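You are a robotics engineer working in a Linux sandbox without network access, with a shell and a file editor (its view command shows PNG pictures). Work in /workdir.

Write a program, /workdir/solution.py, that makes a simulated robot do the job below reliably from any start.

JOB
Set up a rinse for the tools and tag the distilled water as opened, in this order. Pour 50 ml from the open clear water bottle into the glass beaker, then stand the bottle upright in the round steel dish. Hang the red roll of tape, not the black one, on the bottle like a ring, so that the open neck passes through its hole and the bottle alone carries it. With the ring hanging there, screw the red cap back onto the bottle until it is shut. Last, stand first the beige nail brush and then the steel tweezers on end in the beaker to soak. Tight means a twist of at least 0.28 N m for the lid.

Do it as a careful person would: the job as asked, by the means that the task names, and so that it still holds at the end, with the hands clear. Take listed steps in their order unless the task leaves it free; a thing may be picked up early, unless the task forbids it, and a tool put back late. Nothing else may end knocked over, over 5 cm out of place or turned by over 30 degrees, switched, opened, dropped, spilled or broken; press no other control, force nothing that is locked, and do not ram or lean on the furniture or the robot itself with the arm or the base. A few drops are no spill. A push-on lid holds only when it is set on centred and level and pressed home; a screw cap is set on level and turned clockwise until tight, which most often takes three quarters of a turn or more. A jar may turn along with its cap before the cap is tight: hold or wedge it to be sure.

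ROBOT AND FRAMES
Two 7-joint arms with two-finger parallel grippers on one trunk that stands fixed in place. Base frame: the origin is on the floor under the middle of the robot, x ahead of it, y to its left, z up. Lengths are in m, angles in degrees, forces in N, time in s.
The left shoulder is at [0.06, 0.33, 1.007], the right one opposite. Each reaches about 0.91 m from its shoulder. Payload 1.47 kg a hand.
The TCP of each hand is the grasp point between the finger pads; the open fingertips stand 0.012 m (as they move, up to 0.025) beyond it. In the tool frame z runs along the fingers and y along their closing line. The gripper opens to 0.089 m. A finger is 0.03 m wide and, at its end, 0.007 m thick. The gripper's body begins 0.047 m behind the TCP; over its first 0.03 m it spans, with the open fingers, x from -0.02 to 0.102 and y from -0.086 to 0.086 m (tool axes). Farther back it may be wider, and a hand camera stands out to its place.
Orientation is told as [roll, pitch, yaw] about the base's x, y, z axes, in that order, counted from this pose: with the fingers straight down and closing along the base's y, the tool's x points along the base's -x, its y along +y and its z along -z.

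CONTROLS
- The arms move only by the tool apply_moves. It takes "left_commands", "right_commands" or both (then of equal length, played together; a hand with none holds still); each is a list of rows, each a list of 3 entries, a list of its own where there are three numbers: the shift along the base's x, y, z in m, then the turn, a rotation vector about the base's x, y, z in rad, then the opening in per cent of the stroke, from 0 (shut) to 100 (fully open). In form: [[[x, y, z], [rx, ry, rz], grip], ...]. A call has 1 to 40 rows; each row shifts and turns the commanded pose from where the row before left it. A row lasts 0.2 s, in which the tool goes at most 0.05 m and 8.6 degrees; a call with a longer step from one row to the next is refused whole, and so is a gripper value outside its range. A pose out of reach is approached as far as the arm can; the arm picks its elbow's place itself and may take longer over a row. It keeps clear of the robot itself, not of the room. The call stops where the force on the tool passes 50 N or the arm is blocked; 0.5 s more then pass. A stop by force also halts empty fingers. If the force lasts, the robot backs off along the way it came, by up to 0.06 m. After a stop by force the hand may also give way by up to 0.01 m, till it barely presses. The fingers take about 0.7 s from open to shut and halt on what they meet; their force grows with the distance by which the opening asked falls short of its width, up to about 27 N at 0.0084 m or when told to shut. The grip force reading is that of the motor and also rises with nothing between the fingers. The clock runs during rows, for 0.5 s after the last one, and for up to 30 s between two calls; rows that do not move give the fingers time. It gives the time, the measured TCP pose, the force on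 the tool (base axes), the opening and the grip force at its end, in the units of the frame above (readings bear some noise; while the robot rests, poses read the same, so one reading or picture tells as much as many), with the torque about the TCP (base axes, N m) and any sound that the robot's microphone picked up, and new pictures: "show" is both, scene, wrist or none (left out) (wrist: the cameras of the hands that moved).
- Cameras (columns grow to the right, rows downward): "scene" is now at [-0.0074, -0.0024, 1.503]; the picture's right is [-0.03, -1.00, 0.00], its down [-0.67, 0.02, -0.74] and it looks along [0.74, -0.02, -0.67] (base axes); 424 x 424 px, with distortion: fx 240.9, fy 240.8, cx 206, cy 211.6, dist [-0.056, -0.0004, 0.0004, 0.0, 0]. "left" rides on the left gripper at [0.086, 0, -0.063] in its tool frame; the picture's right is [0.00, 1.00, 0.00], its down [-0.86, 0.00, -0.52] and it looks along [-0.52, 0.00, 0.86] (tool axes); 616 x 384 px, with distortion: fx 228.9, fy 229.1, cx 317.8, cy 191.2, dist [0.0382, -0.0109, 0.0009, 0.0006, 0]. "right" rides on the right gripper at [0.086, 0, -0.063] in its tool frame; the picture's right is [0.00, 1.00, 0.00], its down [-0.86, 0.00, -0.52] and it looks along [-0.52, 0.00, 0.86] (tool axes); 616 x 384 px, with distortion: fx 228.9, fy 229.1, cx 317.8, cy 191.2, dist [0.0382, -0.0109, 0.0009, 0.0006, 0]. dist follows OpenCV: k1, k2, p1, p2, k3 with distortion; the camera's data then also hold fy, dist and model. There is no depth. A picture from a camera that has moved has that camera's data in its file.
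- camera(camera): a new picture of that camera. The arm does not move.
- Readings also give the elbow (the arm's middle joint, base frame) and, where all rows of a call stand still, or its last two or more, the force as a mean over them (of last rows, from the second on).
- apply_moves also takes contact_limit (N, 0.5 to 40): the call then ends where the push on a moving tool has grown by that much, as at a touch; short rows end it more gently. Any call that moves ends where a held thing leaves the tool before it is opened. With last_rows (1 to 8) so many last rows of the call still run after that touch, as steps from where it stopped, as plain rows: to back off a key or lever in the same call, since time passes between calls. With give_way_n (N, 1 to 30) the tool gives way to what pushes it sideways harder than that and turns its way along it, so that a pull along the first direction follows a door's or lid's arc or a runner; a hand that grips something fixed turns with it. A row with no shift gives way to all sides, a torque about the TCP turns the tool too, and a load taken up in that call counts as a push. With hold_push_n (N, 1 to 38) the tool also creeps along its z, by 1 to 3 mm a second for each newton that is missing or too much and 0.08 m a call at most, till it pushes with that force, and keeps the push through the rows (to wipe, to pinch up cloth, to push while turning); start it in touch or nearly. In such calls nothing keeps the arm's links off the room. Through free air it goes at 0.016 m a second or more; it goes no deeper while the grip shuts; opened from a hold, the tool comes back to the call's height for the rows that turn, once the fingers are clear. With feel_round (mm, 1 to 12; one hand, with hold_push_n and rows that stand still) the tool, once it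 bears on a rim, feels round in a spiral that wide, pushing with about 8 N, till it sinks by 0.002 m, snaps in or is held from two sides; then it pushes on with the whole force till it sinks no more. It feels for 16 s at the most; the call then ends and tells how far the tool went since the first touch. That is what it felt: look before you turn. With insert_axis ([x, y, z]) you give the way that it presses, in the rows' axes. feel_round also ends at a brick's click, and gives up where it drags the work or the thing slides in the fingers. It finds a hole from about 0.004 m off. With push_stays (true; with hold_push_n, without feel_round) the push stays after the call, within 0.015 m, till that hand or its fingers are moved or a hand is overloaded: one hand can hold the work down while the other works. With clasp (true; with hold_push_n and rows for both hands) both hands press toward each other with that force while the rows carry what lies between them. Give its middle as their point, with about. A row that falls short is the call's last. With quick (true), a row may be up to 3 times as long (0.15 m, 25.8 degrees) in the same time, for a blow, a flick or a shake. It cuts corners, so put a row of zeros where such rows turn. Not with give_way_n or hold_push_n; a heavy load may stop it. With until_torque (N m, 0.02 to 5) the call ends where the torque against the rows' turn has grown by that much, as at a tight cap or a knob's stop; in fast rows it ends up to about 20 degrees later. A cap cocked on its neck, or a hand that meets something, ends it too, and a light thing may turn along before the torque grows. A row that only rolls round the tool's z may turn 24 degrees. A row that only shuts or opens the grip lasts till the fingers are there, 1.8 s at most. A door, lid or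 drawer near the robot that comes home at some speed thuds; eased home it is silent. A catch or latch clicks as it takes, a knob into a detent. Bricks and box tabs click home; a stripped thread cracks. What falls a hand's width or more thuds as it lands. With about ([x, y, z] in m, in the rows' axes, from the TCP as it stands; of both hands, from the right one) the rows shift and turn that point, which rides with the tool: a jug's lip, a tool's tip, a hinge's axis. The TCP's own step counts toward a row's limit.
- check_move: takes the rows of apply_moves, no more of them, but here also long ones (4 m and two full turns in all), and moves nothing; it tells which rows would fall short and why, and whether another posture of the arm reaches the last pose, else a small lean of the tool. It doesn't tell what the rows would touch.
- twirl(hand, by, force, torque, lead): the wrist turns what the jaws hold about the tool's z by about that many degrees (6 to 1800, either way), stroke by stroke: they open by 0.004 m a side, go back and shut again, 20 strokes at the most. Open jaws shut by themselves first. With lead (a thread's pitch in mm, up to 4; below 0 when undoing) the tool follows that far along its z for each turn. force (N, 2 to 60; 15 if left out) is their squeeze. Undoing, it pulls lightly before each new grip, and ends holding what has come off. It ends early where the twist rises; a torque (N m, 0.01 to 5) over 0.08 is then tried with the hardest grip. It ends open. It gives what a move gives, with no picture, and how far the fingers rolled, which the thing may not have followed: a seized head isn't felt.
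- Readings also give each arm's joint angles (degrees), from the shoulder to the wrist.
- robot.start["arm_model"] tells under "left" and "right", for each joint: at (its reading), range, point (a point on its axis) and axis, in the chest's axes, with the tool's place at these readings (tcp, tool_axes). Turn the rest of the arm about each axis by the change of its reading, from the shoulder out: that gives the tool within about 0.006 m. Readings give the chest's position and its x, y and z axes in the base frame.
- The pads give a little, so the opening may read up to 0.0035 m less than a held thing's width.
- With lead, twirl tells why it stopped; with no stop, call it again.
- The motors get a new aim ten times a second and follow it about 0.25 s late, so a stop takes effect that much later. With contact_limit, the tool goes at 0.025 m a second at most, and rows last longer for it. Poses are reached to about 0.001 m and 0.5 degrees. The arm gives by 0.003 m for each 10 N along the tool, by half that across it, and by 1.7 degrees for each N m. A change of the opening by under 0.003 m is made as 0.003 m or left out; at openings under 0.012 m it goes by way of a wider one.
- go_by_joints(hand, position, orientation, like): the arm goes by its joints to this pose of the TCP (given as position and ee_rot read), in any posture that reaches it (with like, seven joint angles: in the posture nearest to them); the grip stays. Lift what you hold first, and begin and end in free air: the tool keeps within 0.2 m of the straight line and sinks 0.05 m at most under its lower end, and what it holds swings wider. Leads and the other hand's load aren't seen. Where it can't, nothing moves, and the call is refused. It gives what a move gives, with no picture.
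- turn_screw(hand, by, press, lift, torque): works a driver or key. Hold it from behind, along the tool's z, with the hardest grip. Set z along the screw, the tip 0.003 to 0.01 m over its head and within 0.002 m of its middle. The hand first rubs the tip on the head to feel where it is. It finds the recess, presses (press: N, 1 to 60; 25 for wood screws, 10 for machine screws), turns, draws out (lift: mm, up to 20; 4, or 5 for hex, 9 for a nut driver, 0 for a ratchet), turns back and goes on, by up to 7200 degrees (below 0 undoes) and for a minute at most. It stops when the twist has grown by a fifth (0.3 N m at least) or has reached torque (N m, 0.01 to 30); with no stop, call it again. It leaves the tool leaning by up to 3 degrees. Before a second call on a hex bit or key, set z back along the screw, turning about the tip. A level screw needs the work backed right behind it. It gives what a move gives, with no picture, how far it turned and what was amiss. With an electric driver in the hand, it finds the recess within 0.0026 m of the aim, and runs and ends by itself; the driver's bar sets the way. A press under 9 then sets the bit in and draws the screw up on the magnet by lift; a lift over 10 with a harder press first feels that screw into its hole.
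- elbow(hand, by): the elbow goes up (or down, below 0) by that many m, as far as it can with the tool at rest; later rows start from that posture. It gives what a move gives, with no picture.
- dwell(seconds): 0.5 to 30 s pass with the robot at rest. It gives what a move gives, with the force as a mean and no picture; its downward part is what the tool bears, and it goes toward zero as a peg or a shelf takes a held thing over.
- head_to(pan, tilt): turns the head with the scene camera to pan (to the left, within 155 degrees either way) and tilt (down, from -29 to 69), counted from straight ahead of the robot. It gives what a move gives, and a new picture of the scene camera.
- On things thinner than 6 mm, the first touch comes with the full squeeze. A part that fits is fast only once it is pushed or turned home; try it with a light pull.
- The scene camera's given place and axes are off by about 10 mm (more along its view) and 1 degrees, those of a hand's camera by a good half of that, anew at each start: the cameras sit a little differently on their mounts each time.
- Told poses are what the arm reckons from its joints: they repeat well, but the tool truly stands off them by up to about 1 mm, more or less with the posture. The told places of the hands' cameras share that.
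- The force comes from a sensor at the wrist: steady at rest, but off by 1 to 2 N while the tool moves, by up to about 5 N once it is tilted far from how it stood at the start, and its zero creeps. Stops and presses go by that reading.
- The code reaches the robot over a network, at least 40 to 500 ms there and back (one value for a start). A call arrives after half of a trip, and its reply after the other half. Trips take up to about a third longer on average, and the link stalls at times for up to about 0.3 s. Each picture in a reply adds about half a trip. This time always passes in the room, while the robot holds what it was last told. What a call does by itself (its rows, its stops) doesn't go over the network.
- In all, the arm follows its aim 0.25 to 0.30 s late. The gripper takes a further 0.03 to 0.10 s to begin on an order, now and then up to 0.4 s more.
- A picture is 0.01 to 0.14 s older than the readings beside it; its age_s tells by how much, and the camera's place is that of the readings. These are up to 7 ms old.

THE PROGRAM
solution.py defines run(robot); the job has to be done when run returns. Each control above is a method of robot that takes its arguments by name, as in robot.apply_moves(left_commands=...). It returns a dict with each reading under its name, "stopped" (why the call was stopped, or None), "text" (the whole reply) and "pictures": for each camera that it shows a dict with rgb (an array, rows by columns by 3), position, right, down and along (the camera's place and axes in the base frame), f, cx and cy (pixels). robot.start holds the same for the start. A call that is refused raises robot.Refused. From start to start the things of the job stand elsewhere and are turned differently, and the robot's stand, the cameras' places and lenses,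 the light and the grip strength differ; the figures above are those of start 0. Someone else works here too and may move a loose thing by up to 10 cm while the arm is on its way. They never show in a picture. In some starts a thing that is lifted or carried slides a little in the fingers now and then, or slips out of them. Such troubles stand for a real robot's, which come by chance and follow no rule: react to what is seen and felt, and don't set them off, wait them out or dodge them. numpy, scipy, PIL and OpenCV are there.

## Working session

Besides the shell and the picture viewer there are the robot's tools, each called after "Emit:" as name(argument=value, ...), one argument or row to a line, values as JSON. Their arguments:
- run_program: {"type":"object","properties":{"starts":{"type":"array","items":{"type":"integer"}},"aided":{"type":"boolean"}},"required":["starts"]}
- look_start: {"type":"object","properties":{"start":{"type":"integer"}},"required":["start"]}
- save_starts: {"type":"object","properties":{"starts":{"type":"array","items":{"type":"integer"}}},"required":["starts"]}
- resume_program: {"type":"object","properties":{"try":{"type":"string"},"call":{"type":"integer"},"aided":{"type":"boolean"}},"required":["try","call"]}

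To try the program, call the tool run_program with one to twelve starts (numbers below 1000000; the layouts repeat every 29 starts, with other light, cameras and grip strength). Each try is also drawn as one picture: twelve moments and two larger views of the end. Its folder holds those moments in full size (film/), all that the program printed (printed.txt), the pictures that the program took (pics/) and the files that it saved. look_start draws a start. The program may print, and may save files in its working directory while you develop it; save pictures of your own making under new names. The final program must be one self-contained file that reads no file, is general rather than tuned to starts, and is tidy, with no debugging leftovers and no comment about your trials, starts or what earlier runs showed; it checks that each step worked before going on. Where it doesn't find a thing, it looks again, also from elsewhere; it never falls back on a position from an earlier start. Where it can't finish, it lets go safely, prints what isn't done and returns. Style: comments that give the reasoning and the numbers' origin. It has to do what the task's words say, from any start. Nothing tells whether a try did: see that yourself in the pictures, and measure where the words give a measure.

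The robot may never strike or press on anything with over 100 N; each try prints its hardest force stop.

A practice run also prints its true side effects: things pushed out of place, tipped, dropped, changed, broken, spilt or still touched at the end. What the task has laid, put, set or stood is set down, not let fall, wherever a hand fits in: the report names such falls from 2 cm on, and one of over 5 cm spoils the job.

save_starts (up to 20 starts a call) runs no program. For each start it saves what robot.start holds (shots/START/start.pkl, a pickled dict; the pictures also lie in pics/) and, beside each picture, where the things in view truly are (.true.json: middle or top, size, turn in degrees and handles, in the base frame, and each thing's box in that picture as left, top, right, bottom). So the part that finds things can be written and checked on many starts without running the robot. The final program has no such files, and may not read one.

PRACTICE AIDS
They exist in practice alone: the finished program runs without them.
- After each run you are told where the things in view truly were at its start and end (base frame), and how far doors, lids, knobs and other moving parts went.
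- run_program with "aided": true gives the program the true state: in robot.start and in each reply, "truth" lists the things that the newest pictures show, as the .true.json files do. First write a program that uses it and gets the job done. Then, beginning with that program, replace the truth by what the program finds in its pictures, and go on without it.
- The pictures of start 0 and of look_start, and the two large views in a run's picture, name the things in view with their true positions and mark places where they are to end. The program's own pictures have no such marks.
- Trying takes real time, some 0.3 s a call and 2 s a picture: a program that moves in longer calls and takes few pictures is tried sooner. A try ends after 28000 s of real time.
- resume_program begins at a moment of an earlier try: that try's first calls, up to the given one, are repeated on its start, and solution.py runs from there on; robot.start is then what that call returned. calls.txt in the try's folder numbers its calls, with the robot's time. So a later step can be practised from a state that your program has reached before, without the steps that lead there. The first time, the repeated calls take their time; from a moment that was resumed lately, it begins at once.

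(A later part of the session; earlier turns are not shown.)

```bash
cd /workdir; cat src/e_hand.py
```

```text
# ----------------------------------------------------------------------------------- the hands

LEVER = 0.155                # from the wrist's sensor to the TCP
ML = 0.00981                 # what a millilitre of water weighs


def rows_through(poses, opening, step=0.04, degrees=7.5):
    """Rows for straight moves through the poses. Each move begins and ends at half speed."""
    rows = []
    for a, b in zip(poses, poses[1:]):
        shift, spin = difference(a, b)
        count = int(np.ceil(max(np.linalg.norm(shift) / step,
                                np.degrees(np.linalg.norm(spin)) / degrees, 1e-6)))
        shares = np.r_[0.5, np.ones(count - 1), 0.5] / count if count > 1 else [1.0]
        rows += [[(share * shift).tolist(), (share * spin).tolist(), opening / STROKE * 100]
                 for share in shares]
    return rows


class Hand:
    """One arm with its gripper and its camera, and what it holds."""

    def __init__(self, cell, name):
        self.cell, self.name = cell, name
        self.arm, self.eye = Arm(cell.readings, name), Eye()
        self.opening = STROKE    # as last asked for
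        self.holds = None        # the kind of thing that it carries
        self.grasp = None        # that thing's pose in tool axes
        self.way_out = []        # the poses that lead back from close work into free air

    def read(self, key):
        return np.array(self.cell.readings[f'{self.name}_{key}'])

    @property
    def tool(self):
        return pose(self.read('position'), from_angles(self.read('ee_rot')))

    @property
    def width(self):
        return float(self.read('gripper_width'))

    @property
    def posture(self):
        return np.radians(self.read('joint angles'))

    @property
    def thing(self):
        return self.tool @ self.grasp

    @property
    def load(self):
        return placed(self.grasp, np.array(self.holds.spheres)) if self.holds else NO_SPHERES

    @property
    def spheres(self):
        """All of the arm, without its load."""
        return np.vstack([placed(self.tool, np.vstack([PALM, finger_spheres(self.width)])),
                          self.arm.links(self.posture)])

    def carrying(self, place):
        """The tool's pose that puts the held thing in this place."""
        return place @ inverse(self.grasp)

    def leg(self, tool, near=()):
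        return Leg(tool, self.width if self.holds else self.opening, self.load, near)

    def upright(self, axis, azimuth):
        """Axes for the held thing: upright, and turned to give a tool axis this bearing."""
        return turn(UP, azimuth - bearing(inverse(self.grasp)[:3, axis]))

    def command(self, control, **arguments):
        """Call a control that moves the arm, and see that the load is still there afterwards."""
        reply = self.cell.call(control, **arguments)
        if self.holds and self.width < GRIPS[self.holds].width * 0.4:
            kind = self.holds
            self.cell.lose(kind, self.thing)
            self.holds = None
            raise Trouble(f'the {kind.name} slipped out of the fingers')
        return reply

    def play(self, rows, **options):
        """Play rows, 40 to a call. Returns why they were stopped, or None."""
        for first in range(0, len(rows), 40):
            reply = self.command('apply_moves', **{f'{self.name}_commands': rows[first:first + 40]},
                                 **options)
            if reply['stopped']:
                return reply['stopped']
        return None

    def move(self, *poses, opening=None, **pace):
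        """Move in straight lines through free air."""
        if opening is not None:
            self.opening = opening
        poses = poses or [self.tool]
        stopped = self.play(rows_through([self.tool, *poses], self.opening, **pace))
        shift, spin = difference(self.tool, poses[-1])
        if stopped or np.linalg.norm(shift) > 0.008 or np.linalg.norm(spin) > 0.06:
            raise Trouble(f'the {self.name} hand did not get there: {stopped or "out of reach"}')

    def touch(self, target, force=2, step=0.002):
        """Move toward a pose until something pushes back. Returns how far short that was."""
        way = unit(difference(self.tool, target)[0])
        self.play(rows_through([self.tool, target], self.opening, step), contact_limit=force)
        return difference(self.tool, target)[0] @ way

    def can_reach(self, poses):
        rows = rows_through([self.tool, *poses], self.opening, step=9, degrees=360)
        try:
            reply = self.cell.call('check_move', **{f'{self.name}_commands': rows})
        except Refusal:
            return False
        return f'{self.name} hand would fall short' not in reply

    def seize(self, kind):
        """Shut the fingers, and make sure by their width that they have the thing."""
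        self.move(opening=0)
        if abs(self.width - GRIPS[kind].width) > GRIPS[kind].tolerance:
            found = self.width
            self.move(opening=GRIPS[kind].opening)
            raise Trouble(f'the fingers shut to {found * 1000:.0f} mm, not on the {kind.name}')

    def release(self, opening):
        self.holds = None
        self.move(opening=opening)

    def back_out(self):
        poses, self.way_out = self.way_out, []
        if poses:
            self.move(*poses, step=0.025, degrees=5)

    def view(self, reply):
        return View(reply['pictures'][self.name], self.eye, self.tool, self.width)

    def look(self):
        """Take a picture, and see in it how the load now lies in the fingers."""
        view = self.view(self.cell.call('camera', camera=self.name))
        if self.holds and self.holds.outlines:
            # Between two flat pads a thing can only slide, and turn about their closing line. A
            # turn can look much like a slide, and of the bottle too little shows to fit it anew
            # each time: so the simpler guess wins unless another fits clearly better.
            fits = [(fit(self.cell.guise(self.holds), [view], self.thing,
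                         np.array([slide, slide / 5, slide, 0, pitch, 0]),
                         self.tool @ pose(0.012 * UP), slack=0.008), bonus)
                    for slide, pitch, bonus in ((0, 0, 0.35 * (self.holds is BOTTLE)),
                                                (0.005, 0, 0.2), (0.005, 0.1, 0))]
            (place, support), _ = max(fits, key=lambda f: f[0][1] + f[1])
            if support > 0.4:
                self.grasp = inverse(self.tool) @ place
        return view

    def weigh(self):
        """Two readings of the load in N, for a level tool: by the torque and by the force.

        The torque about the wrist's sensor scatters by 0.04 N, but keeps its zero. The mean force
        scatters by only 0.012 N, but its zero jumps by some 0.15 N whenever the arm moves.
        """
        self.command('dwell', seconds=0.5)
        along = self.tool[:3, 2]
        torque = self.read('torque') + np.cross(LEVER * along, self.read('ft_force'))
        return np.array([torque @ np.cross(UP, along) / LEVER, -self.read('mean force')[2]])

    def weight(self, readings):
        return np.mean([self.weigh()[0] for _ in range(readings)])


@dataclass
class Grip:
    """How a kind of thing is taken."""
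    opening: float           # of the fingers on their way to it
    width: float             # what they read once shut on it: its size less the pads' give
    tolerance: float
    stages: tuple            # where the hand stops to look: (back along the tool, up)
    lift: float = 0.055      # enough to clear the clutter


GRIPS = {BOTTLE: Grip(STROKE, 0.0704, 0.005, ((0.11, 0.13), (0.09, 0.04), (0.06, 0)), 0.12),
         TAPE: Grip(STROKE, 0.061, 0.004, ((0.13, 0), (0.035, 0))),
         CAP: Grip(0.06, 0.0346, 0.003, ((0.13, 0), (0.035, 0))),
         NAIL_BRUSH: Grip(0.06, 0.036, 0.003, ((0.09, 0.06), (0.04, 0.01))),
         STEEL_TWEEZERS: Grip(0.03, 0.0045, 0.003, ((0.07, 0.05), (0.02, 0.01)))}


# ------------------------------------------------------------------- the robot at its workbench

# Four views for each hand (TCP; roll, pitch, yaw). They overlap, and they differ in all three
# angles, which the calibration needs; the fingertips stay 6 cm over the bottle.
SURVEY = {'left': [([0.54, 0.42, 1.07], [0, 0, 50]), ([0.56, 0.34, 1.10], [-18, 25, 30]),
                   ([0.58, 0.20, 1.08], [22, 0, 15]), ([0.52, 0.14, 1.10], [0, 0, 0])],
          'right': [([0.52, -0.08, 1.10], [0, 0, 5]), ([0.58, -0.16, 1.08], [-22, 0, -10]),
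                    ([0.55, -0.34, 1.07], [0, 0, -45]), ([0.56, -0.30, 1.10], [18, 25, -25])]}


class Cell:
    """Both hands, and where the things were last seen."""

    def __init__(self, robot):
        self.robot, self.readings = robot, dict(robot.start)
        self.hands = self.left, self.right = [Hand(self, name) for name in HANDS]
        self.places = {}         # of the things that stand on their own
        self.lost = {}           # where a missing thing was last
        self.guises = {}         # how those look that were found again
        self.delivered = set()   # the things that have been let go of where they belong
        self.area, self.overview = REACH, []

    def call(self, control, **arguments):
        try:
            reply = getattr(self.robot, control)(**arguments)
        except self.robot.Refused as refusal:
            raise Refusal(f'{control} was refused: {refusal}') from refusal
        self.readings.update(reply)
        return reply

    def other(self, hand):
        return self.right if hand is self.left else self.left

    def guise(self, kind):
        return self.guises.get(kind, kind)

    def lose(self, kind, place):
        self.places.pop(kind, None)
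        self.lost[kind] = place[:3, 3]

    # Moving

    def planner(self, hand):
        columns = {kind: np.array([[*apply(place, x * X)[:2], radius, place[2, 3] + height]
                                   for x, radius, height in kind.columns])
                   for kind, place in self.places.items()}
        other = self.other(hand)
        return Planner(hand.arm, np.vstack([other.spheres, placed(other.tool, other.load)]),
                       columns, self.area[0], NO_SPHERES if hand.holds is BOTTLE else hand.load)

    def go(self, hand, options, purpose):
        """Move to the first pose of the best option that can be carried through; return it."""
        hand.back_out()
        planner = self.planner(hand)
        rated = planner.shortlist(options)
        for _ in range(3):
            ways = planner.by_rows(hand.tool, hand.posture, rated)
            # An open bottle is never swung, and nothing else is while the rows do well enough.
            if hand.holds is not BOTTLE and all(way.cost > rated[0][0] + 1.3 for way in ways):
                ways += planner.by_joints(hand.tool, hand.posture, rated)
            for way in sorted(ways, key=lambda way: way.cost)[:12]:
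                entry = way.option.legs[0]
                if way.posture is not None:
                    if self.swing(hand, planner, way.posture):
                        break
                elif hand.can_reach(way.via + [leg.tool for leg in way.option.legs]):
                    pace = dict(step=0.03, degrees=6) if hand.holds else {}
                    hand.move(*way.via, entry.tool, opening=0 if hand.holds else entry.width, **pace)
                    return way.option
            else:
                break
        raise NoWay(f'the {hand.name} hand has no free way {purpose}')

    def swing(self, hand, planner, posture):
        """Change the arm's posture, up in free air. Returns whether the arm has moved."""
        leg = hand.leg(planner.gate(hand.tool))
        poses, gap = planner.path(hand.tool, [leg])
        (cost,), (start,) = planner.follow([poses], hand.posture[None], planner.link_gap(hand.posture))
        rises = np.isfinite(cost + tightness(gap, planner.hand_gap(poses[:1], leg)[0]))
        route = planner.joint_route(start if rises else hand.posture, posture, leg)
        if route is None:
            return False
        if rises and len(poses) > 2:
            hand.move(leg.tool)
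        for q in route:
            tool = hand.arm.forward(q[None])[0][0]
            try:
                reply = hand.command('go_by_joints', hand=hand.name, position=tool[:3, 3].tolist(),
                                     orientation=to_angles(tool[:3, :3]).tolist(),
                                     like=np.degrees(q).tolist())
            except Refusal:
                break
            if reply['stopped']:
                raise Trouble(f'the {hand.name} arm was stopped: {reply["stopped"]}')
        return True

    def park(self, hand):
        """Take a hand up and out to its own side, where it is in nobody's way."""
        side = 1 if hand is self.left else -1
        if hand.tool[1, 3] * side > 0.4 and hand.tool[2, 3] > 1.05 and not hand.way_out:
            return
        options = [Option([hand.leg(pose([x, side * y, z], axes))])
                   for x, y, z in ((0.46, 0.48, 1.12), (0.56, 0.44, 1.1))
                   for axes in [turn(UP, side * a) @ hand.tool[:3, :3] for a in (-30, 0, 30, 60)]
                   + [from_angles([0, 0, side * a]) for a in (0, 50)]]
        self.go(hand, options, 'to its side')

    # Seeing

    def survey(self):
        """Look the bench over, calibrate the cameras on it, and find what can be found."""
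        views = [hand.view(self.readings) for hand in self.hands]
        for stop in range(4):
            rows = [rows_through([hand.tool, pose(position, from_angles(angles))], STROKE)
                    for hand in self.hands for position, angles in [SURVEY[hand.name][stop]]]
            length = max(map(len, rows)) + 2                   # two still rows, for sharp pictures
            left, right = (r + [[[0, 0, 0], [0, 0, 0], 100]] * (length - len(r)) for r in rows)
            reply = self.call('apply_moves', left_commands=left, right_commands=right, show='wrist')
            views += [hand.view(reply) for hand in self.hands]
        if calibrate(views) < 200:
            raise Trouble('the pictures share too few points to calibrate the cameras')
        learn_wood(views)
        self.overview = views[2:]
        self.area = bench_area(self.overview)
        for kind in KINDS:
            place = find(kind, [self.clear_view(view, kind) for view in self.overview], self.area)
            if place is not None:
                self.places[kind] = place

    def clear_view(self, view, kind=None):
        """The view without the loads, the other arm and, if another kind is sought, the bottle.

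        Its red collar could pass for the cap, and its water's edge for the beaker's rim.
        """
        bodies = [placed(hand.tool, hand.load) for hand in self.hands if hand.holds]
        if view not in self.overview:
            bodies += [sphere[None] for hand in self.hands if hand.eye is not view.eye
                       for sphere in hand.spheres]
        if kind not in (None, BOTTLE) and BOTTLE in self.places:
            bodies.append(placed(self.places[BOTTLE], np.array([[0, 0, 0.04, BOTTLE_R], [0, 0, 0.215, 0.036]])))
        return view.without(bodies)

    def watch(self, hand, point, distances=(0.28, 0.36, 0.45, 0.55), steep=1.0):
        """Bring a hand's camera to face a point, and look. `steep` favours views from above."""
        planner, options = self.planner(hand), []
        for yaw, pitch, distance in product(range(0, 360, 30), (-14, 5, 25), distances):
            axes = from_angles([0, pitch, yaw])          # the camera then looks 45 to 84 degrees down
            along = axes @ [-0.52, 0, 0.86]
            eye = point - distance * along
            options.append(Option([Leg(pose(eye - axes @ [0.086, 0, -0.063], axes), STROKE)],
                                  4 * distance + steep * (1 + along[2]) + planner.blindness(eye, point)))
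        self.go(hand, options, 'to look')
        return hand.look()

    def where(self, kind):
        """A thing's place. If it is not known, look for it from one place after another."""
        if kind in self.places:
            return self.places[kind]
        (front, right), (_, left) = self.area
        spots = [np.array([front + 0.15, y, BENCH]) for y in np.linspace(right + 0.12, left - 0.12, 6)]
        if kind in self.lost:
            last = np.r_[self.lost[kind][:2], BENCH]
            spots = [last] + sorted(spots, key=lambda spot: np.linalg.norm(spot - last))
        views = []
        for spot in spots:
            free = [hand for hand in self.hands if not hand.holds]
            hand = min(free, key=lambda hand: np.linalg.norm(hand.arm.points[0] - spot))
            try:
                self.park(self.other(hand))
                # Until the bottle is found, the hand has to stay above wherever it may be.
                high = BOTTLE not in self.places and self.right.holds is not BOTTLE
                view = self.watch(hand, spot, (0.5, 0.6) if high else (0.34, 0.42, 0.5, 0.6), steep=4)
            except Trouble:
                continue
            views.append(self.clear_view(view, kind))
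            floor = BENCH + DISH_FLOOR * (kind is BOTTLE and kind in self.delivered)
            found = [(merit, place, guise) for guise in GUISES.get(kind, [kind])
                     for merit, place in finds(guise, views[-2:], self.area, floor)]
            if found:
                _, self.places[kind], self.guises[kind] = max(found, key=lambda f: f[0])
                return self.places[kind]
        raise Trouble(f'found no {kind.name} anywhere')

    def confirm(self, kind, view, trust=1.0):
        """Bring a thing's place up to date; if it is far off, the plan that led here is void.

        `trust` is the view's share in the new place. A slanting view may be 5 mm off, and a glimpse
        of a short piece of the outline can tell only that the thing is still there.
        """
        before, guise = self.places[kind], self.guise(kind)
        place = track(guise, [self.clear_view(view, kind)], before)
        if place is None:
            self.lose(kind, before)
            raise Trouble(f'lost sight of the {kind.name}')
        if kind is NAIL_BRUSH and not guise.lopsided and place[:3, 0] @ before[:3, 0] < 0:
            place = place @ pose(axes=turn(UP, 180))                       # its ends look alike
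        if apart(place, before) > 0.015 or (kind.long and place[:3, 0] @ before[:3, 0] < 0.98):
            self.places[kind] = place
            raise Trouble(f'the {kind.name} had been moved')
        self.places[kind] = shifted(place, (1 - trust) * difference(place, before)[0])
        return self.places[kind]

    def glance(self, view):
        """Notice if a tall thing near the hand has been moved, before the hand can hit it."""
        for kind in (BOTTLE, BEAKER, DISH):
            if kind in self.places and apart(self.places[kind], view.tool) < 0.35:
                before = self.places[kind]
                place = track(kind, [self.clear_view(view, kind)], before)
                if place is not None and apart(place, before) > 0.015:
                    self.places[kind] = place
                    raise Trouble(f'the {kind.name} had been moved')

    def verify(self, kind, hand, place, seen, failure, from_here=True):
        """Look at a thing that has been let go of: from where the hand is, then from above."""
        if from_here and seen(hand.look()):
            return
        for distances in ((0.2, 0.26), (0.32, 0.4)):
            if seen(self.watch(hand, place[:3, 3], distances, 10)):
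                return
        self.delivered.discard(kind)
        self.lose(kind, place)
        raise Trouble(failure)

    # Taking things

    def reach_for(self, hand, kind, grasps, then=lambda tool: []):
        """Put the open fingers round a thing, looking on the way.

        `grasps` are (cost, the tool's pose in the thing's axes); `then` gives legs that have to be
        possible afterwards.
        """
        place, grip = self.where(kind), GRIPS[kind]
        self.park(self.other(hand))
        corner = place[:2, 3] - 0.1
        wood = bench_map(self.overview, bare, BENCH, np.array([corner, corner + 0.2]))[0]
        options = []
        for cost, grasp in grasps:
            tool = place @ grasp
            tips = placed(tool, finger_spheres(grip.opening))
            tips = tips[tips[:, 2] < BENCH + CLUTTER]
            if len(tips):                         # the fingertips should come down on bare wood
                cost += 0.5 * (1 - sample(wood, (tips[:, :2] - corner) / CELL).mean())
            legs = [Leg(backed(tool, *stage), grip.opening, near=(kind,))
                    for stage in (*grip.stages, (0, 0))]
            legs[0].near = ()
            options.append(Option(legs + then(tool), cost, grasp))
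        grasp = self.go(hand, options, f'to the {kind.name}').note
        hand.way_out = [hand.tool]
        for stage in (*grip.stages[1:], None):
            view = hand.look()
            tool = self.confirm(kind, view) @ grasp
            self.glance(view)
            if stage:
                hand.move(backed(tool, *stage), step=0.03)
        if hand.touch(tool, force=4, step=0.005) > 0.004:
            raise Trouble(f'the fingers met something on their way to the {kind.name}')

    def lift(self, hand, kind):
        """Take the thing that lies between the fingers, and raise it."""
        hand.seize(kind)
        hand.holds, hand.grasp = kind, inverse(hand.tool) @ self.places.pop(kind)
        hand.way_out = [shifted(hand.tool, GRIPS[kind].lift * UP)]
        hand.back_out()
        hand.look()

    def take(self, hand, kind, grasps):
        if hand.holds is not kind:
            self.reach_for(hand, kind, grasps)
            self.lift(hand, kind)

    def free_spots(self, hand):
        """The best places for a hand's load: bare wood, away from the other things, and near."""
        wood = cv2.blur(bench_map(self.overview, bare, BENCH, self.area)[0], (5, 5)) > 0.5
        room = cv2.distanceTransform(np.pad(wood, 1).astype(np.uint8), cv2.DIST_L2, 5) * CELL
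        spots = []
        for row, column in 15 * np.argwhere(room[::15, ::15] > 0.6 * hand.holds.radius):
            spot = pose([*(self.area[0] + CELL * np.array([column, row])), BENCH])
            gap = min((apart(spot, place) - kind.radius for kind, place in self.places.items()), default=1)
            cramped = max(hand.holds.radius + 0.02 - room[row, column], 0)
            far = max(apart(spot, pose(hand.arm.points[0])) - 0.55, 0)
            spots.append((50 * cramped + 10 * (max(0.2 - gap, 0) + far) + 2 * apart(spot, hand.tool), spot))
        return sorted(spots, key=lambda spot: spot[0])[:12]

    def put_down(self, hand):
        """Set the load down on the bench; a long thing so that its closed end faces the arm."""
        kind, grip, options = hand.holds, GRIPS[hand.holds], []
        with suppress(NoWay):
            self.park(self.other(hand))
        for cost, spot in self.free_spots(hand):
            outward = bearing(spot[:3, 3] - hand.arm.points[0])
            for yaw in ((-25, 0, 25, 180) if kind.long else range(0, 360, 30)):
                tool = hand.carrying(spot @ pose(axes=turn(UP, outward + yaw)))
                legs = [hand.leg(shifted(tool, grip.lift * UP)), hand.leg(tool, (kind,)),
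                        Leg(backed(tool, *grip.stages[0]), grip.opening, near=(kind,))]
                options.append(Option(legs, cost + 2 * (kind is STEEL_TWEEZERS and yaw == 180), tool))
        tool = self.go(hand, options, f'to put the {kind.name} down').note
        hand.way_out = [hand.tool]
        hand.move(shifted(tool, 0.04 * UP), step=0.025)
        if hand.touch(shifted(tool, -0.008 * UP), step=0.004) > 0.022:
            raise Trouble(f'the {kind.name} met something on its way down')
        self.places[kind] = at_height(hand.thing, BENCH)
        hand.way_out = [backed(hand.tool, *grip.stages[0])]
        hand.release(grip.opening)
        hand.back_out()
```

```bash
cd /workdir; cat src/f_job.py
```

```text
# ------------------------------------------------------------------------------------- pouring

AMOUNT = 50.0                # ml
EMPTY_BOTTLE = 0.5           # N; with it, the model below has 2.25 N begin to run at 92 degrees


def first_drop(weight):
    """The tilt at which a bottle of this weight begins to run: where its water reaches the lip."""
    heights, step = np.linspace(0.003, BOTTLE_H, 120, retstep=True)
    radii = np.interp(heights, [SHOULDER_H, NECK_H], [BOTTLE_R - 0.001, MOUTH_R - 0.003])
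    tilts = np.arange(110, 30, -0.5)
    level = radii[-1] - (BOTTLE_H - heights) / np.tan(np.radians(tilts))[:, None]
    level = np.clip(level / radii, -1, 1)
    kept = (radii ** 2 * (np.arccos(level) - level * np.sqrt(1 - level ** 2))).sum(1) * step * 1e6
    return np.interp((weight - EMPTY_BOTTLE) / ML, kept, tilts)


def likelihood(error, spread):
    """Near to a normal density, but with tails that a stray reading cannot empty."""
    return (1 + (error / spread) ** 2 / 6) ** -3.5


class Stream:
    """How much has run out: many guesses at how the bottle runs, weighed against the scale.

    As weighed on this bottle, each degree beyond the first drop lets out 27 ml in the end, and
    what is still to come falls off with a time constant of 4.5 s.
    """

    def __init__(self, onset, time):
        chance = np.random.default_rng(0)
        off, (a, b, c) = chance.uniform(-3, 3, 40000), chance.normal(size=(3, 40000))
        self.onset, self.weights = onset + off, likelihood(off, 0.5)
        self.per_degree, self.fade = 27 * np.exp(0.15 * a), 4.5 * np.exp(0.2 * b)
        self.zero = 1.2 * c      # ml; the error in the weight of the full bottle
        self.out, self.tilt, self.time = np.zeros(len(off)), 0.0, time
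        self.force_zeros = []    # what each reading since the last move makes of the force's zero

    def after(self, seconds):
        to_come = np.maximum(self.per_degree * (self.tilt - self.onset) - self.out, 0)
        return self.out + to_come * (1 - np.exp(-seconds / self.fade))

    def amount(self, seconds_ahead=0.0):
        return np.average(self.after(seconds_ahead), weights=self.weights)

    def tilt_for(self, amount):
        """The tilt that lets out less than this in the end, in five cases out of six."""
        tilts = self.onset + amount / self.per_degree
        order = np.argsort(tilts)
        return np.interp(self.weights.sum() / 6, np.cumsum(self.weights[order]), tilts[order])

    def tilted(self, tilt, time):
        self.out, self.time = self.after(time - self.time), time
        self.tilt, self.force_zeros = tilt, []

    def weighed(self, by_torque, by_force, time):
        """Take in the two readings of the loss, in ml."""
        self.out, self.time = self.after(time - self.time), time
        self.weights *= likelihood(by_torque - self.out - self.zero, 4)
        if self.force_zeros:
            self.weights *= likelihood(by_force - self.out - np.mean(self.force_zeros[-6:], 0), 2)
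        self.force_zeros.append(by_force - self.out)
        self.weights /= self.weights.sum()


# ------------------------------------------------------------------------------------- the job

GRASP_H, HOLD_H = 0.14, 0.11     # on the bottle: high enough to see its collar; clear of the cap
RING_H = 0.202                   # the tape's underside, once it rests on the bottle's shoulder
CAP_SET_H, CAP_SHUT_H = 0.227, 0.224    # the cap's rim: set on the thread, and screwed down


def side_grasps(height, best):
    return [(abs(azimuth - best) / 100, pose(height * UP, axes_from(heading(azimuth), UP)))
            for azimuth in range(-30, 91, 10)]


def top_grasps(kind, clearance):
    height = tip_reach(GRIPS[kind].width) + clearance
    return [(0, pose(height * UP, from_angles([0, 0, yaw]))) for yaw in range(0, 360, 15)]


def end_grasp(kind, length, end, tilt, camera, depth, clearance):
    """A grasp on one end of a lying tool, tilted so that the hand stays out of the beaker.

    The fingertips reach `depth` along the tool. With camera = 1 the camera faces its free end.
    """
    inward, (cos, sin, _) = -end * X, heading(tilt)
    axes = axes_from(cos * inward - sin * UP, camera * (sin * inward + cos * UP))
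    corners = np.array([[x, 0, tip_reach(GRIPS[kind].width)] for x in (-0.015, 0.015)]) @ axes.T
    return pose((depth - length / 2 - (corners @ inward).max()) * inward
                + (clearance - corners[:, 2].min()) * UP, axes)


class Job(Cell):
    """The steps. Each can be begun again after a Trouble, and then does what is still missing."""

    def __init__(self, robot):
        super().__init__(robot)
        self.poured = 0.0
        self.water = None        # the bottle's weight
        self.brush = None        # how it stands, in the beaker's axes
        self.gap = None          # from the beaker's axis to the room beside the brush

    def dish_poses(self, azimuth):
        """With the bottle over the dish, where its foot clears the beaker too, and down in it."""
        hand, dish = self.right, self.where(DISH)
        down = pose(dish[:3, 3] + DISH_FLOOR * UP, hand.upright(2, azimuth))
        return hand.carrying(at_height(down, BENCH + BEAKER_H + 0.02)), hand.carrying(down)

    def take_bottle(self):
        hand = self.right
        if hand.holds is BOTTLE:
            return
        bottle, dish = self.where(BOTTLE), self.where(DISH)

        def then(tool):
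            # The posture cannot be changed later, so it has to allow the pour and the dish too.
            lifted = shifted(tool, 0.13 * UP)
            over = pose([*dish[:2, 3], lifted[2, 3]],
                        axes_from(heading(bearing(dish[:3, 3] - hand.arm.points[0]) + 5), UP))
            return [Leg(p, 0.07, near=(BOTTLE,))
                    for p in (lifted, lifted @ pose(axes=turn(UP, 105)), lifted, over)]

        self.reach_for(hand, BOTTLE, side_grasps(GRASP_H, bearing(bottle[:3, 3] - hand.arm.points[0])),
                       then)
        tare = hand.weight(4)
        self.lift(hand, BOTTLE)
        self.water = hand.weight(4) - tare

    def spout(self, azimuth, tilt, aside=False):
        """The tool's pose that holds the bottle at this tilt, with its lip over the beaker.

        The heights keep the bottle's side 2 cm from the rim. Aside, the camera sees all of the
        rim, and the hand is higher than the beaker.
        """
        hand, along, right = self.right, heading(azimuth), heading(azimuth - 90)
        roll = turn(along, tilt)
        height = np.interp(tilt, [0, 45, 70, 80, 90], [0.27, 0.19, 0.06, 0.035, 0.022])
        lip = self.where(BEAKER)[:3, 3] + (BEAKER_H + height) * UP - 0.005 * right
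        if aside:
            lip += 0.03 * right - 0.08 * along + np.interp(tilt, [45, 70], [0, 0.065]) * UP
        return hand.carrying(pose(lip - roll @ (BOTTLE_H * UP + MOUTH_R * right),
                                  roll @ hand.upright(2, azimuth)))

    def pour(self):
        hand = self.right
        if self.poured >= AMOUNT - 3:
            return
        self.take_bottle()
        self.where(BEAKER)
        self.park(self.left)
        onset = first_drop(self.water - self.poured * ML)
        rest = onset - 3 - 0.15 * abs(onset - 92)       # the model is surest near 92 degrees
        steep = min(70, rest - 10)

        def lead_in(azimuth):
            return [self.spout(azimuth, tilt, True) for tilt in (0, steep * 0.65, steep)]

        options = [Option([hand.leg(tool) for tool in lead_in(azimuth)]
                          + [hand.leg(self.spout(azimuth, tilt), (BEAKER,)) for tilt in (steep, onset + 6)],
                          abs(azimuth - 15) / 100, azimuth) for azimuth in range(-30, 81, 10)]
        azimuth = self.go(hand, options, 'to the beaker').note
        hand.way_out = lead_in(azimuth)[::-1]
        hand.move(*lead_in(azimuth)[1:], step=0.03, degrees=6)
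        self.confirm(BEAKER, hand.look(), trust=0.4)
        hand.way_out.insert(0, self.spout(azimuth, steep))
        hand.move(*(self.spout(azimuth, tilt) for tilt in (steep, (steep + rest) / 2, rest)),
                  step=0.02, degrees=3)
        self.confirm(BEAKER, hand.look(), trust=0)
        hand.move(self.spout(azimuth, rest))
        self.let_run(azimuth, rest, onset)
        print(f'poured {self.poured:.0f} ml')
        hand.back_out()

    def let_run(self, azimuth, rest, onset):
        """Tilt on in small steps, and back to `rest` as the amount is reached; then weigh again."""
        hand, before = self.right, self.poured
        full = hand.weight(12)
        self.confirm(BEAKER, hand.look(), trust=0)
        stream = Stream(onset, self.readings['t'])

        def tilt_to(tilt):
            hand.move(self.spout(azimuth, tilt), degrees=3)
            stream.tilted(lean(hand.thing), self.readings['t'] - 0.3)    # a call ends with a rest

        def weigh():
            stream.weighed(*(full - hand.weigh()) / ML, self.readings['t'])
            self.poured = before + stream.amount()

        deadline = self.readings['t'] + 120
        while self.poured < AMOUNT - 3:
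            # Aiming up to 35 ml ahead, and 7 ml beyond in the end, gives a stream of 10 and at last
            # 2 ml a second. It runs on for 0.9 s after the order to stop; a reading takes 1 s.
            while before + stream.amount(0.9 + 0.5) < AMOUNT:
                if self.readings['t'] > deadline:
                    raise Trouble('no more water comes out of the bottle')
                tilt = stream.tilt_for(min(AMOUNT - before + 7, stream.amount() + 35))
                readings = len(stream.force_zeros)               # taken at this tilt
                if stream.tilt < rest + 1 or (readings >= 4 and tilt > stream.tilt + 0.15) or readings >= 12:
                    tilt_to(max(tilt, stream.tilt + 0.15))
                else:
                    weigh()
            tilt_to(rest)
            for _ in range(8):
                weigh()

    def stand_bottle(self):
        if BOTTLE not in self.delivered:
            self.set_in_dish()

        def seen(view):
            views = [self.clear_view(v) for v in (view, self.left.look())]
            place = track(BOTTLE, views, self.places[BOTTLE])
            if place is not None:
                self.places[BOTTLE] = place
            return place is not None

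        self.verify(BOTTLE, self.right, shifted(self.where(BOTTLE), SHOULDER_H * UP), seen,
                    'the bottle is not standing in the dish')
        if apart(self.places[BOTTLE], self.places[DISH]) > DISH_FLOOR_R - BOTTLE_R:
            self.delivered.discard(BOTTLE)
            raise Trouble('the bottle is not standing on the flat of the dish')

    def set_in_dish(self):
        """The bottle hides the dish from its own hand, so the other hand's camera guides it."""
        hand = self.right
        self.take_bottle()
        self.where(DISH)
        self.park(self.left)
        options = [Option([hand.leg(over), hand.leg(down, (DISH,)),
                           Leg(backed(down, 0.13), STROKE, near=(DISH,))], abs(azimuth - 42) / 100, azimuth)
                   for azimuth in range(0, 91, 10) for over, down in [self.dish_poses(azimuth)]]
        azimuth = self.go(hand, options, 'to the dish').note
        self.confirm(DISH, self.watch(self.left, self.places[DISH][:3, 3] + DISH_H * UP))
        hand.look()
        over, down = self.dish_poses(azimuth)
        hand.way_out = [over]
        hand.move(shifted(down, (DISH_H - DISH_FLOOR + 0.012) * UP), step=0.025)
        self.confirm(DISH, self.left.look())
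        hand.look()
        short = hand.touch(shifted(self.dish_poses(azimuth)[1], -0.012 * UP), step=0.004)
        if not 0.002 < short < 0.022:
            raise Trouble('the bottle did not meet the floor of the dish')
        self.places[BOTTLE] = pose([*hand.thing[:2, 3], BENCH + DISH_FLOOR])
        self.deliver(hand, STROKE, backed(hand.tool, 0.13))

    def deliver(self, hand, opening, *way_out):
        self.delivered.add(hand.holds)
        hand.way_out = list(way_out)
        hand.release(opening)
        hand.back_out()

    def on_neck(self, azimuth, height, back=0.0):
        """The left tool's pose with its load on the bottle's axis; `back` is away from the camera."""
        hand, bottle = self.left, self.places[BOTTLE]
        return hand.carrying(pose(bottle[:3, 3] + height * UP - back * heading(azimuth),
                                  hand.upright(0, azimuth)))

    def bring_to_neck(self, lowest, roll=0):
        """Bring the left hand's load over the neck, with the camera looking straight down on it."""
        hand, options = self.left, []
        for azimuth in range(0, 360, 15):
            over = self.on_neck(azimuth, BOTTLE_H + 0.025)
            legs = [hand.leg(self.on_neck(azimuth, BOTTLE_H + 0.04, 0.05))]
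            legs += [hand.leg(over @ pose(axes=turn(UP, a)), (BOTTLE,)) for a in (-roll, roll, 0)]
            options.append(Option(legs + [hand.leg(self.on_neck(azimuth, lowest), (BOTTLE,))], 0, azimuth))
        return self.go(hand, options, 'to the neck').note

    def lower_on_neck(self, azimuth, seat):
        """Lower the load over the neck until it rests. Returns how far above its seat that is."""
        hand = self.left
        hand.move(self.on_neck(azimuth, BOTTLE_H + 0.009), step=0.02)
        hand.way_out = [shifted(hand.tool, 0.03 * UP)]
        hand.look()
        hand.move(self.on_neck(azimuth, BOTTLE_H + 0.004))
        return hand.touch(self.on_neck(azimuth, seat - 0.008)) - 0.008

    def hang_tape(self):
        hand = self.left
        if TAPE not in self.delivered:
            self.where(BOTTLE)
            self.take(hand, TAPE, top_grasps(TAPE, 0.005))
            azimuth = self.bring_to_neck(RING_H)
            self.confirm(BOTTLE, hand.look())
            if abs(self.lower_on_neck(azimuth, RING_H)) > 0.007:
                raise Trouble('the tape did not come down on the shoulder of the bottle')
            self.deliver(hand, STROKE, self.on_neck(azimuth, BOTTLE_H + 0.025),
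                         self.on_neck(azimuth, BOTTLE_H + 0.04, 0.05))
        self.verify(TAPE, hand, shifted(self.places[BOTTLE], RING_H * UP), self.see_ring,
                    'the tape is not hanging on the bottle')

    def see_ring(self, view):
        """Whether the tape hangs on the bottle. It centres itself, so it marks the neck too."""
        before = self.places[BOTTLE]
        ring = track(TAPE, [self.clear_view(view)], shifted(before, RING_H * UP))
        if ring is not None:
            self.places[BOTTLE] = shifted(ring, -RING_H * UP)
            if apart(ring, before) > 0.015:
                raise Trouble('the bottle had been moved')
        return ring is not None

    def screw_cap(self):
        hand, helper = self.left, self.right
        if CAP in self.delivered:
            return
        self.take(hand, CAP, top_grasps(CAP, 0.009))
        azimuth = self.bring_to_neck(CAP_SET_H, roll=60)
        if not self.see_ring(hand.look()):
            raise Trouble('the ring is no longer to be seen on the bottle')
        self.hold_bottle()
        self.see_ring(hand.look())                # the fingers draw the bottle to their middle
        if self.lower_on_neck(azimuth, CAP_SET_H) > 0.008:
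            hand.play(rows_through([hand.tool] * 3, 0), hold_push_n=5, feel_round=4)
        if abs(hand.thing[2, 3] - self.places[BOTTLE][2, 3] - CAP_SET_H) > 0.007:
            raise Trouble('the cap did not come down on the thread')
        self.tighten()
        self.deliver(hand, GRIPS[CAP].opening, *hand.way_out)
        helper.release(STROKE)
        helper.back_out()

    def tighten(self):
        """Turn the cap until it resists with 0.4 N m, safely above the 0.28 that count as tight.

        A cap that is cocked on its thread resists too, but early and aslant; it is taken off again.
        """
        hand, turned = self.left, dict(hand='left', force=25)
        reply = hand.command('twirl', by=900, torque=0.4, lead=3, **turned)
        place, support = fit(CAP, [hand.view(self.call('camera', camera='left'))],
                             shifted(self.places[BOTTLE], CAP_SHUT_H * UP),
                             np.array([0.002, 0.002, 0.004, 0.05, 0.05, 0]))
        askew = support > 0.5 and (lean(place) > 7 or place[2, 3] > self.places[BOTTLE][2, 3] + CAP_SET_H + 0.004)
        if askew or 'torque' not in (reply['stopped'] or '') or abs(reply['fingers rolled']) < 120:
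            hand.command('twirl', by=-540, torque=0.6, lead=-3, **turned)
            raise Trouble('the cap did not screw down level and tight')

    def hold_bottle(self):
        hand = self.right
        options = [Option([Leg(backed(tool, 0.13, 0.03), STROKE),
                           Leg(tool, STROKE, near=(BOTTLE,))], cost, grasp)
                   for cost, grasp in side_grasps(HOLD_H, 42) for tool in [self.places[BOTTLE] @ grasp]]
        grasp = self.go(hand, options, 'to the bottle').note
        hand.way_out = [backed(self.places[BOTTLE] @ grasp, 0.11), hand.tool]
        self.see_ring(self.left.look())
        hand.move(backed(self.places[BOTTLE] @ grasp, 0.07), step=0.03)
        if hand.touch(self.places[BOTTLE] @ grasp, force=3, step=0.005) > 0.004:
            raise Trouble('the fingers met something on their way to the bottle')
        hand.seize(BOTTLE)

    def on_end(self, size, azimuth, offset, height):
        """The right tool's pose with its load upended, the free end this far over the beaker's floor."""
        hand = self.right
        free = -np.sign(inverse(hand.grasp)[0, 3])
        axes = axes_from(heading(azimuth), -free * UP)
        end = self.places[BEAKER][:3, 3] + offset + (BEAKER_FLOOR + height) * UP
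        return hand.carrying(pose(end - axes @ [free * size[0] / 2, 0, size[2] / 2], axes))

    def soak(self, kind, size, grasps, offset, play):
        """Stand a tool in the beaker, `offset(azimuth)` from its axis. Returns the tool's pose."""
        hand, over = self.right, BEAKER_H + 0.015
        try:
            self.take(hand, kind, grasps)
        except NoWay:                             # its ends are hemmed in: lay it elsewhere first
            self.take(hand, kind, [(0, shifted(end_grasp(kind, 0, 1, tilt, camera, 0.015, 0.001), x * X))
                                   for tilt in (70, 90, 110) for camera in (1, -1) for x in (-0.03, 0, 0.02)])
            self.put_down(hand)
            self.take(hand, kind, grasps)
        self.where(BEAKER)
        self.park(self.left)
        options = []
        for azimuth in range(0, 360, 20):
            above, inside = (self.on_end(size, azimuth, offset(azimuth), h) for h in (over, 0.01))
            # A camera below the fingers sees all of the rim from a little way back and up; one
            # above them has to look past them.
            shifts = ([0.06 * heading(azimuth) + 0.05 * UP] if above[2, 0] < 0 else
                      [0.09 * heading(azimuth) + side * 0.12 * above[:3, 1] for side in (1, -1)])
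            options += [Option([hand.leg(shifted(above, shift)), hand.leg(above), hand.leg(inside, (BEAKER,)),
                                Leg(backed(inside, 0.06, 0.06), hand.width + play, near=(BEAKER,))], 0, azimuth)
                        for shift in shifts]
        azimuth = self.go(hand, options, 'to the beaker').note
        self.confirm(BEAKER, hand.look(), trust=0.5)
        hand.move(self.on_end(size, azimuth, offset(azimuth), over), step=0.025)
        hand.way_out = [hand.tool]
        hand.look()
        # The brush is hardly longer than the beaker is deep, so a finger meets the rim while its
        # end is still 1 to 2 cm over the floor. The tweezers reach the floor.
        height = hand.touch(self.on_end(size, azimuth, offset(azimuth), -0.008), step=0.004) - 0.008
        if not -0.007 < height < 0.024:
            raise Trouble(f'the {kind.name} did not come down to the floor of the beaker')
        standing = shifted(hand.thing, -height * UP)
        self.let_go_in_beaker(play)
        return standing

    def let_go_in_beaker(self, play):
        """Open the fingers by `play`. Where they reach into the beaker, they first rise for room."""
        hand, opening = self.right, self.right.width + play
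        fingers = placed(hand.tool, finger_spheres(hand.width))
        inside = BENCH + BEAKER_H - (fingers[:, 2] - fingers[:, 3]).min()
        for rise in (0.001 + 0.3 * max(inside, 0), 0.008, 0.008):
            hand.move(shifted(hand.tool, rise * UP))
            hand.move(opening=opening)
            if hand.width > opening - 0.0015:
                break
            hand.move(opening=0)                  # wedged in the rim, they would lift the beaker
        self.deliver(hand, opening, backed(hand.tool, 0.04, 0.01), backed(hand.tool, 0.06, 0.06))

    def soak_brush(self):
        if NAIL_BRUSH not in self.delivered:
            if not self.right.holds:
                self.where(NAIL_BRUSH)
            ways = [(0.7, 72, -1, 0.024), (0.9, 82, -1, 0.022), (1.1, 92, -1, 0.021)]
            if self.guise(NAIL_BRUSH) is not BRUSH_ON_BACK:    # there, only steep fingers reach its wood
                ways += [(0, 50, 1, 0.027), (0.2, 42, 1, 0.027), (0.2, 60, 1, 0.026)]
            grasps = [(cost, end_grasp(NAIL_BRUSH, BRUSH[0], end, tilt, camera, depth, 0.003))
                      for end in (1, -1) for cost, tilt, camera, depth in ways]
            # Its bristles go near the wall, which leaves room behind its flat back.
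            standing = self.soak(NAIL_BRUSH, BRUSH, grasps, lambda azimuth: -0.004 * heading(azimuth), 0.0055)
            self.brush = inverse(self.places[BEAKER]) @ standing
        self.verify(NAIL_BRUSH, self.right, shifted(self.where(BEAKER), BEAKER_H * UP), self.see_brush,
                    'the nail brush is not standing in the beaker', from_here=False)

    def see_brush(self, view):
        """Whether the brush stands in the beaker. Also finds the widest room beside it."""
        beaker = self.confirm(BEAKER, view)
        place, support = fit(self.guise(NAIL_BRUSH), [view], beaker @ self.brush,
                             np.array([0.001, 0.006, 0.006, 0.2, 0.08, 0.08]), slack=0.012)
        if support > 0.4:
            spots = circle(0.022)
            lines = apply(inverse(place) @ beaker, spots[:, None] + np.outer([0.005, BEAKER_H], UP))
            outside = np.maximum(abs(lines - BRUSH[2] / 2 * UP) - BRUSH / 2, 0)
            self.gap = spots[np.argmax(np.linalg.norm(outside, axis=2).min(1))]
        return support > 0.4

    def soak_tweezers(self):
        if STEEL_TWEEZERS not in self.delivered:
            # They lie only 9 mm high, so the fingertips go right down to the bench.
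            grasps = [(cost, end_grasp(STEEL_TWEEZERS, TWEEZERS[0], -1, tilt, camera, 0.021, 0.0005))
                      for cost, tilt, camera in ((0, 90, -1), (0.4, 80, -1), (0.6, 100, -1), (1, 70, -1),
                                                 (1.5, 60, 1))]
            self.soak(STEEL_TWEEZERS, TWEEZERS, grasps, lambda azimuth: self.gap, 0.018)
        # They were felt on the beaker's floor, but hardly show there; on the bench they would.
        view = self.watch(self.right, self.where(BEAKER)[:3, 3] + BEAKER_H * UP, (0.2, 0.26), 10)
        beaker = self.confirm(BEAKER, view)
        fallen = find(STEEL_TWEEZERS, [view], beaker[:2, 3] + [[-0.16], [0.16]])
        if fallen is not None and apart(fallen, beaker) > 0.06:
            self.delivered.discard(STEEL_TWEEZERS)
            self.places[STEEL_TWEEZERS] = fallen
            raise Trouble('the tweezers have fallen beside the beaker')

    def clear_hands(self):
        for hand in self.hands:
            self.park(hand)

    def recover(self, regrasp):
        """Bring both hands back into free air. The left goes first, as it works above the right."""
        for hand in self.hands:
            if not hand.holds and hand.opening == 0:
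                hand.release(min(hand.width + 0.02, STROKE))
            hand.back_out()
        for hand in self.hands:
            if hand.holds and regrasp:
                self.put_down(hand)


def persist(job, name, step):
    """Try a step up to seven times. After every third failure, what is held is taken anew."""
    for failures in range(7):
        try:
            if failures:
                job.recover(regrasp=failures % 3 == 0)
            step()
            return True
        except Trouble as trouble:
            print(f'{name}: {trouble}')
    return False


def run(robot):
    job = Job(robot)
    steps = [('look the bench over', job.survey),
             ('pour 50 ml into the beaker', job.pour),
             ('stand the bottle in the dish', job.stand_bottle),
             ('hang the red tape on the bottle', job.hang_tape),
             ('screw the cap on', job.screw_cap),
             ('stand the nail brush in the beaker', job.soak_brush),
             ('stand the tweezers in the beaker', job.soak_tweezers)]
    while steps and persist(job, *steps[0]):
        steps.pop(0)
    persist(job, 'let go', lambda: job.recover(regrasp=True))
    persist(job, 'take the hands away', job.clear_hands)
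    print('not done: ' + '; '.join(name for name, _ in steps) if steps else 'done')
```

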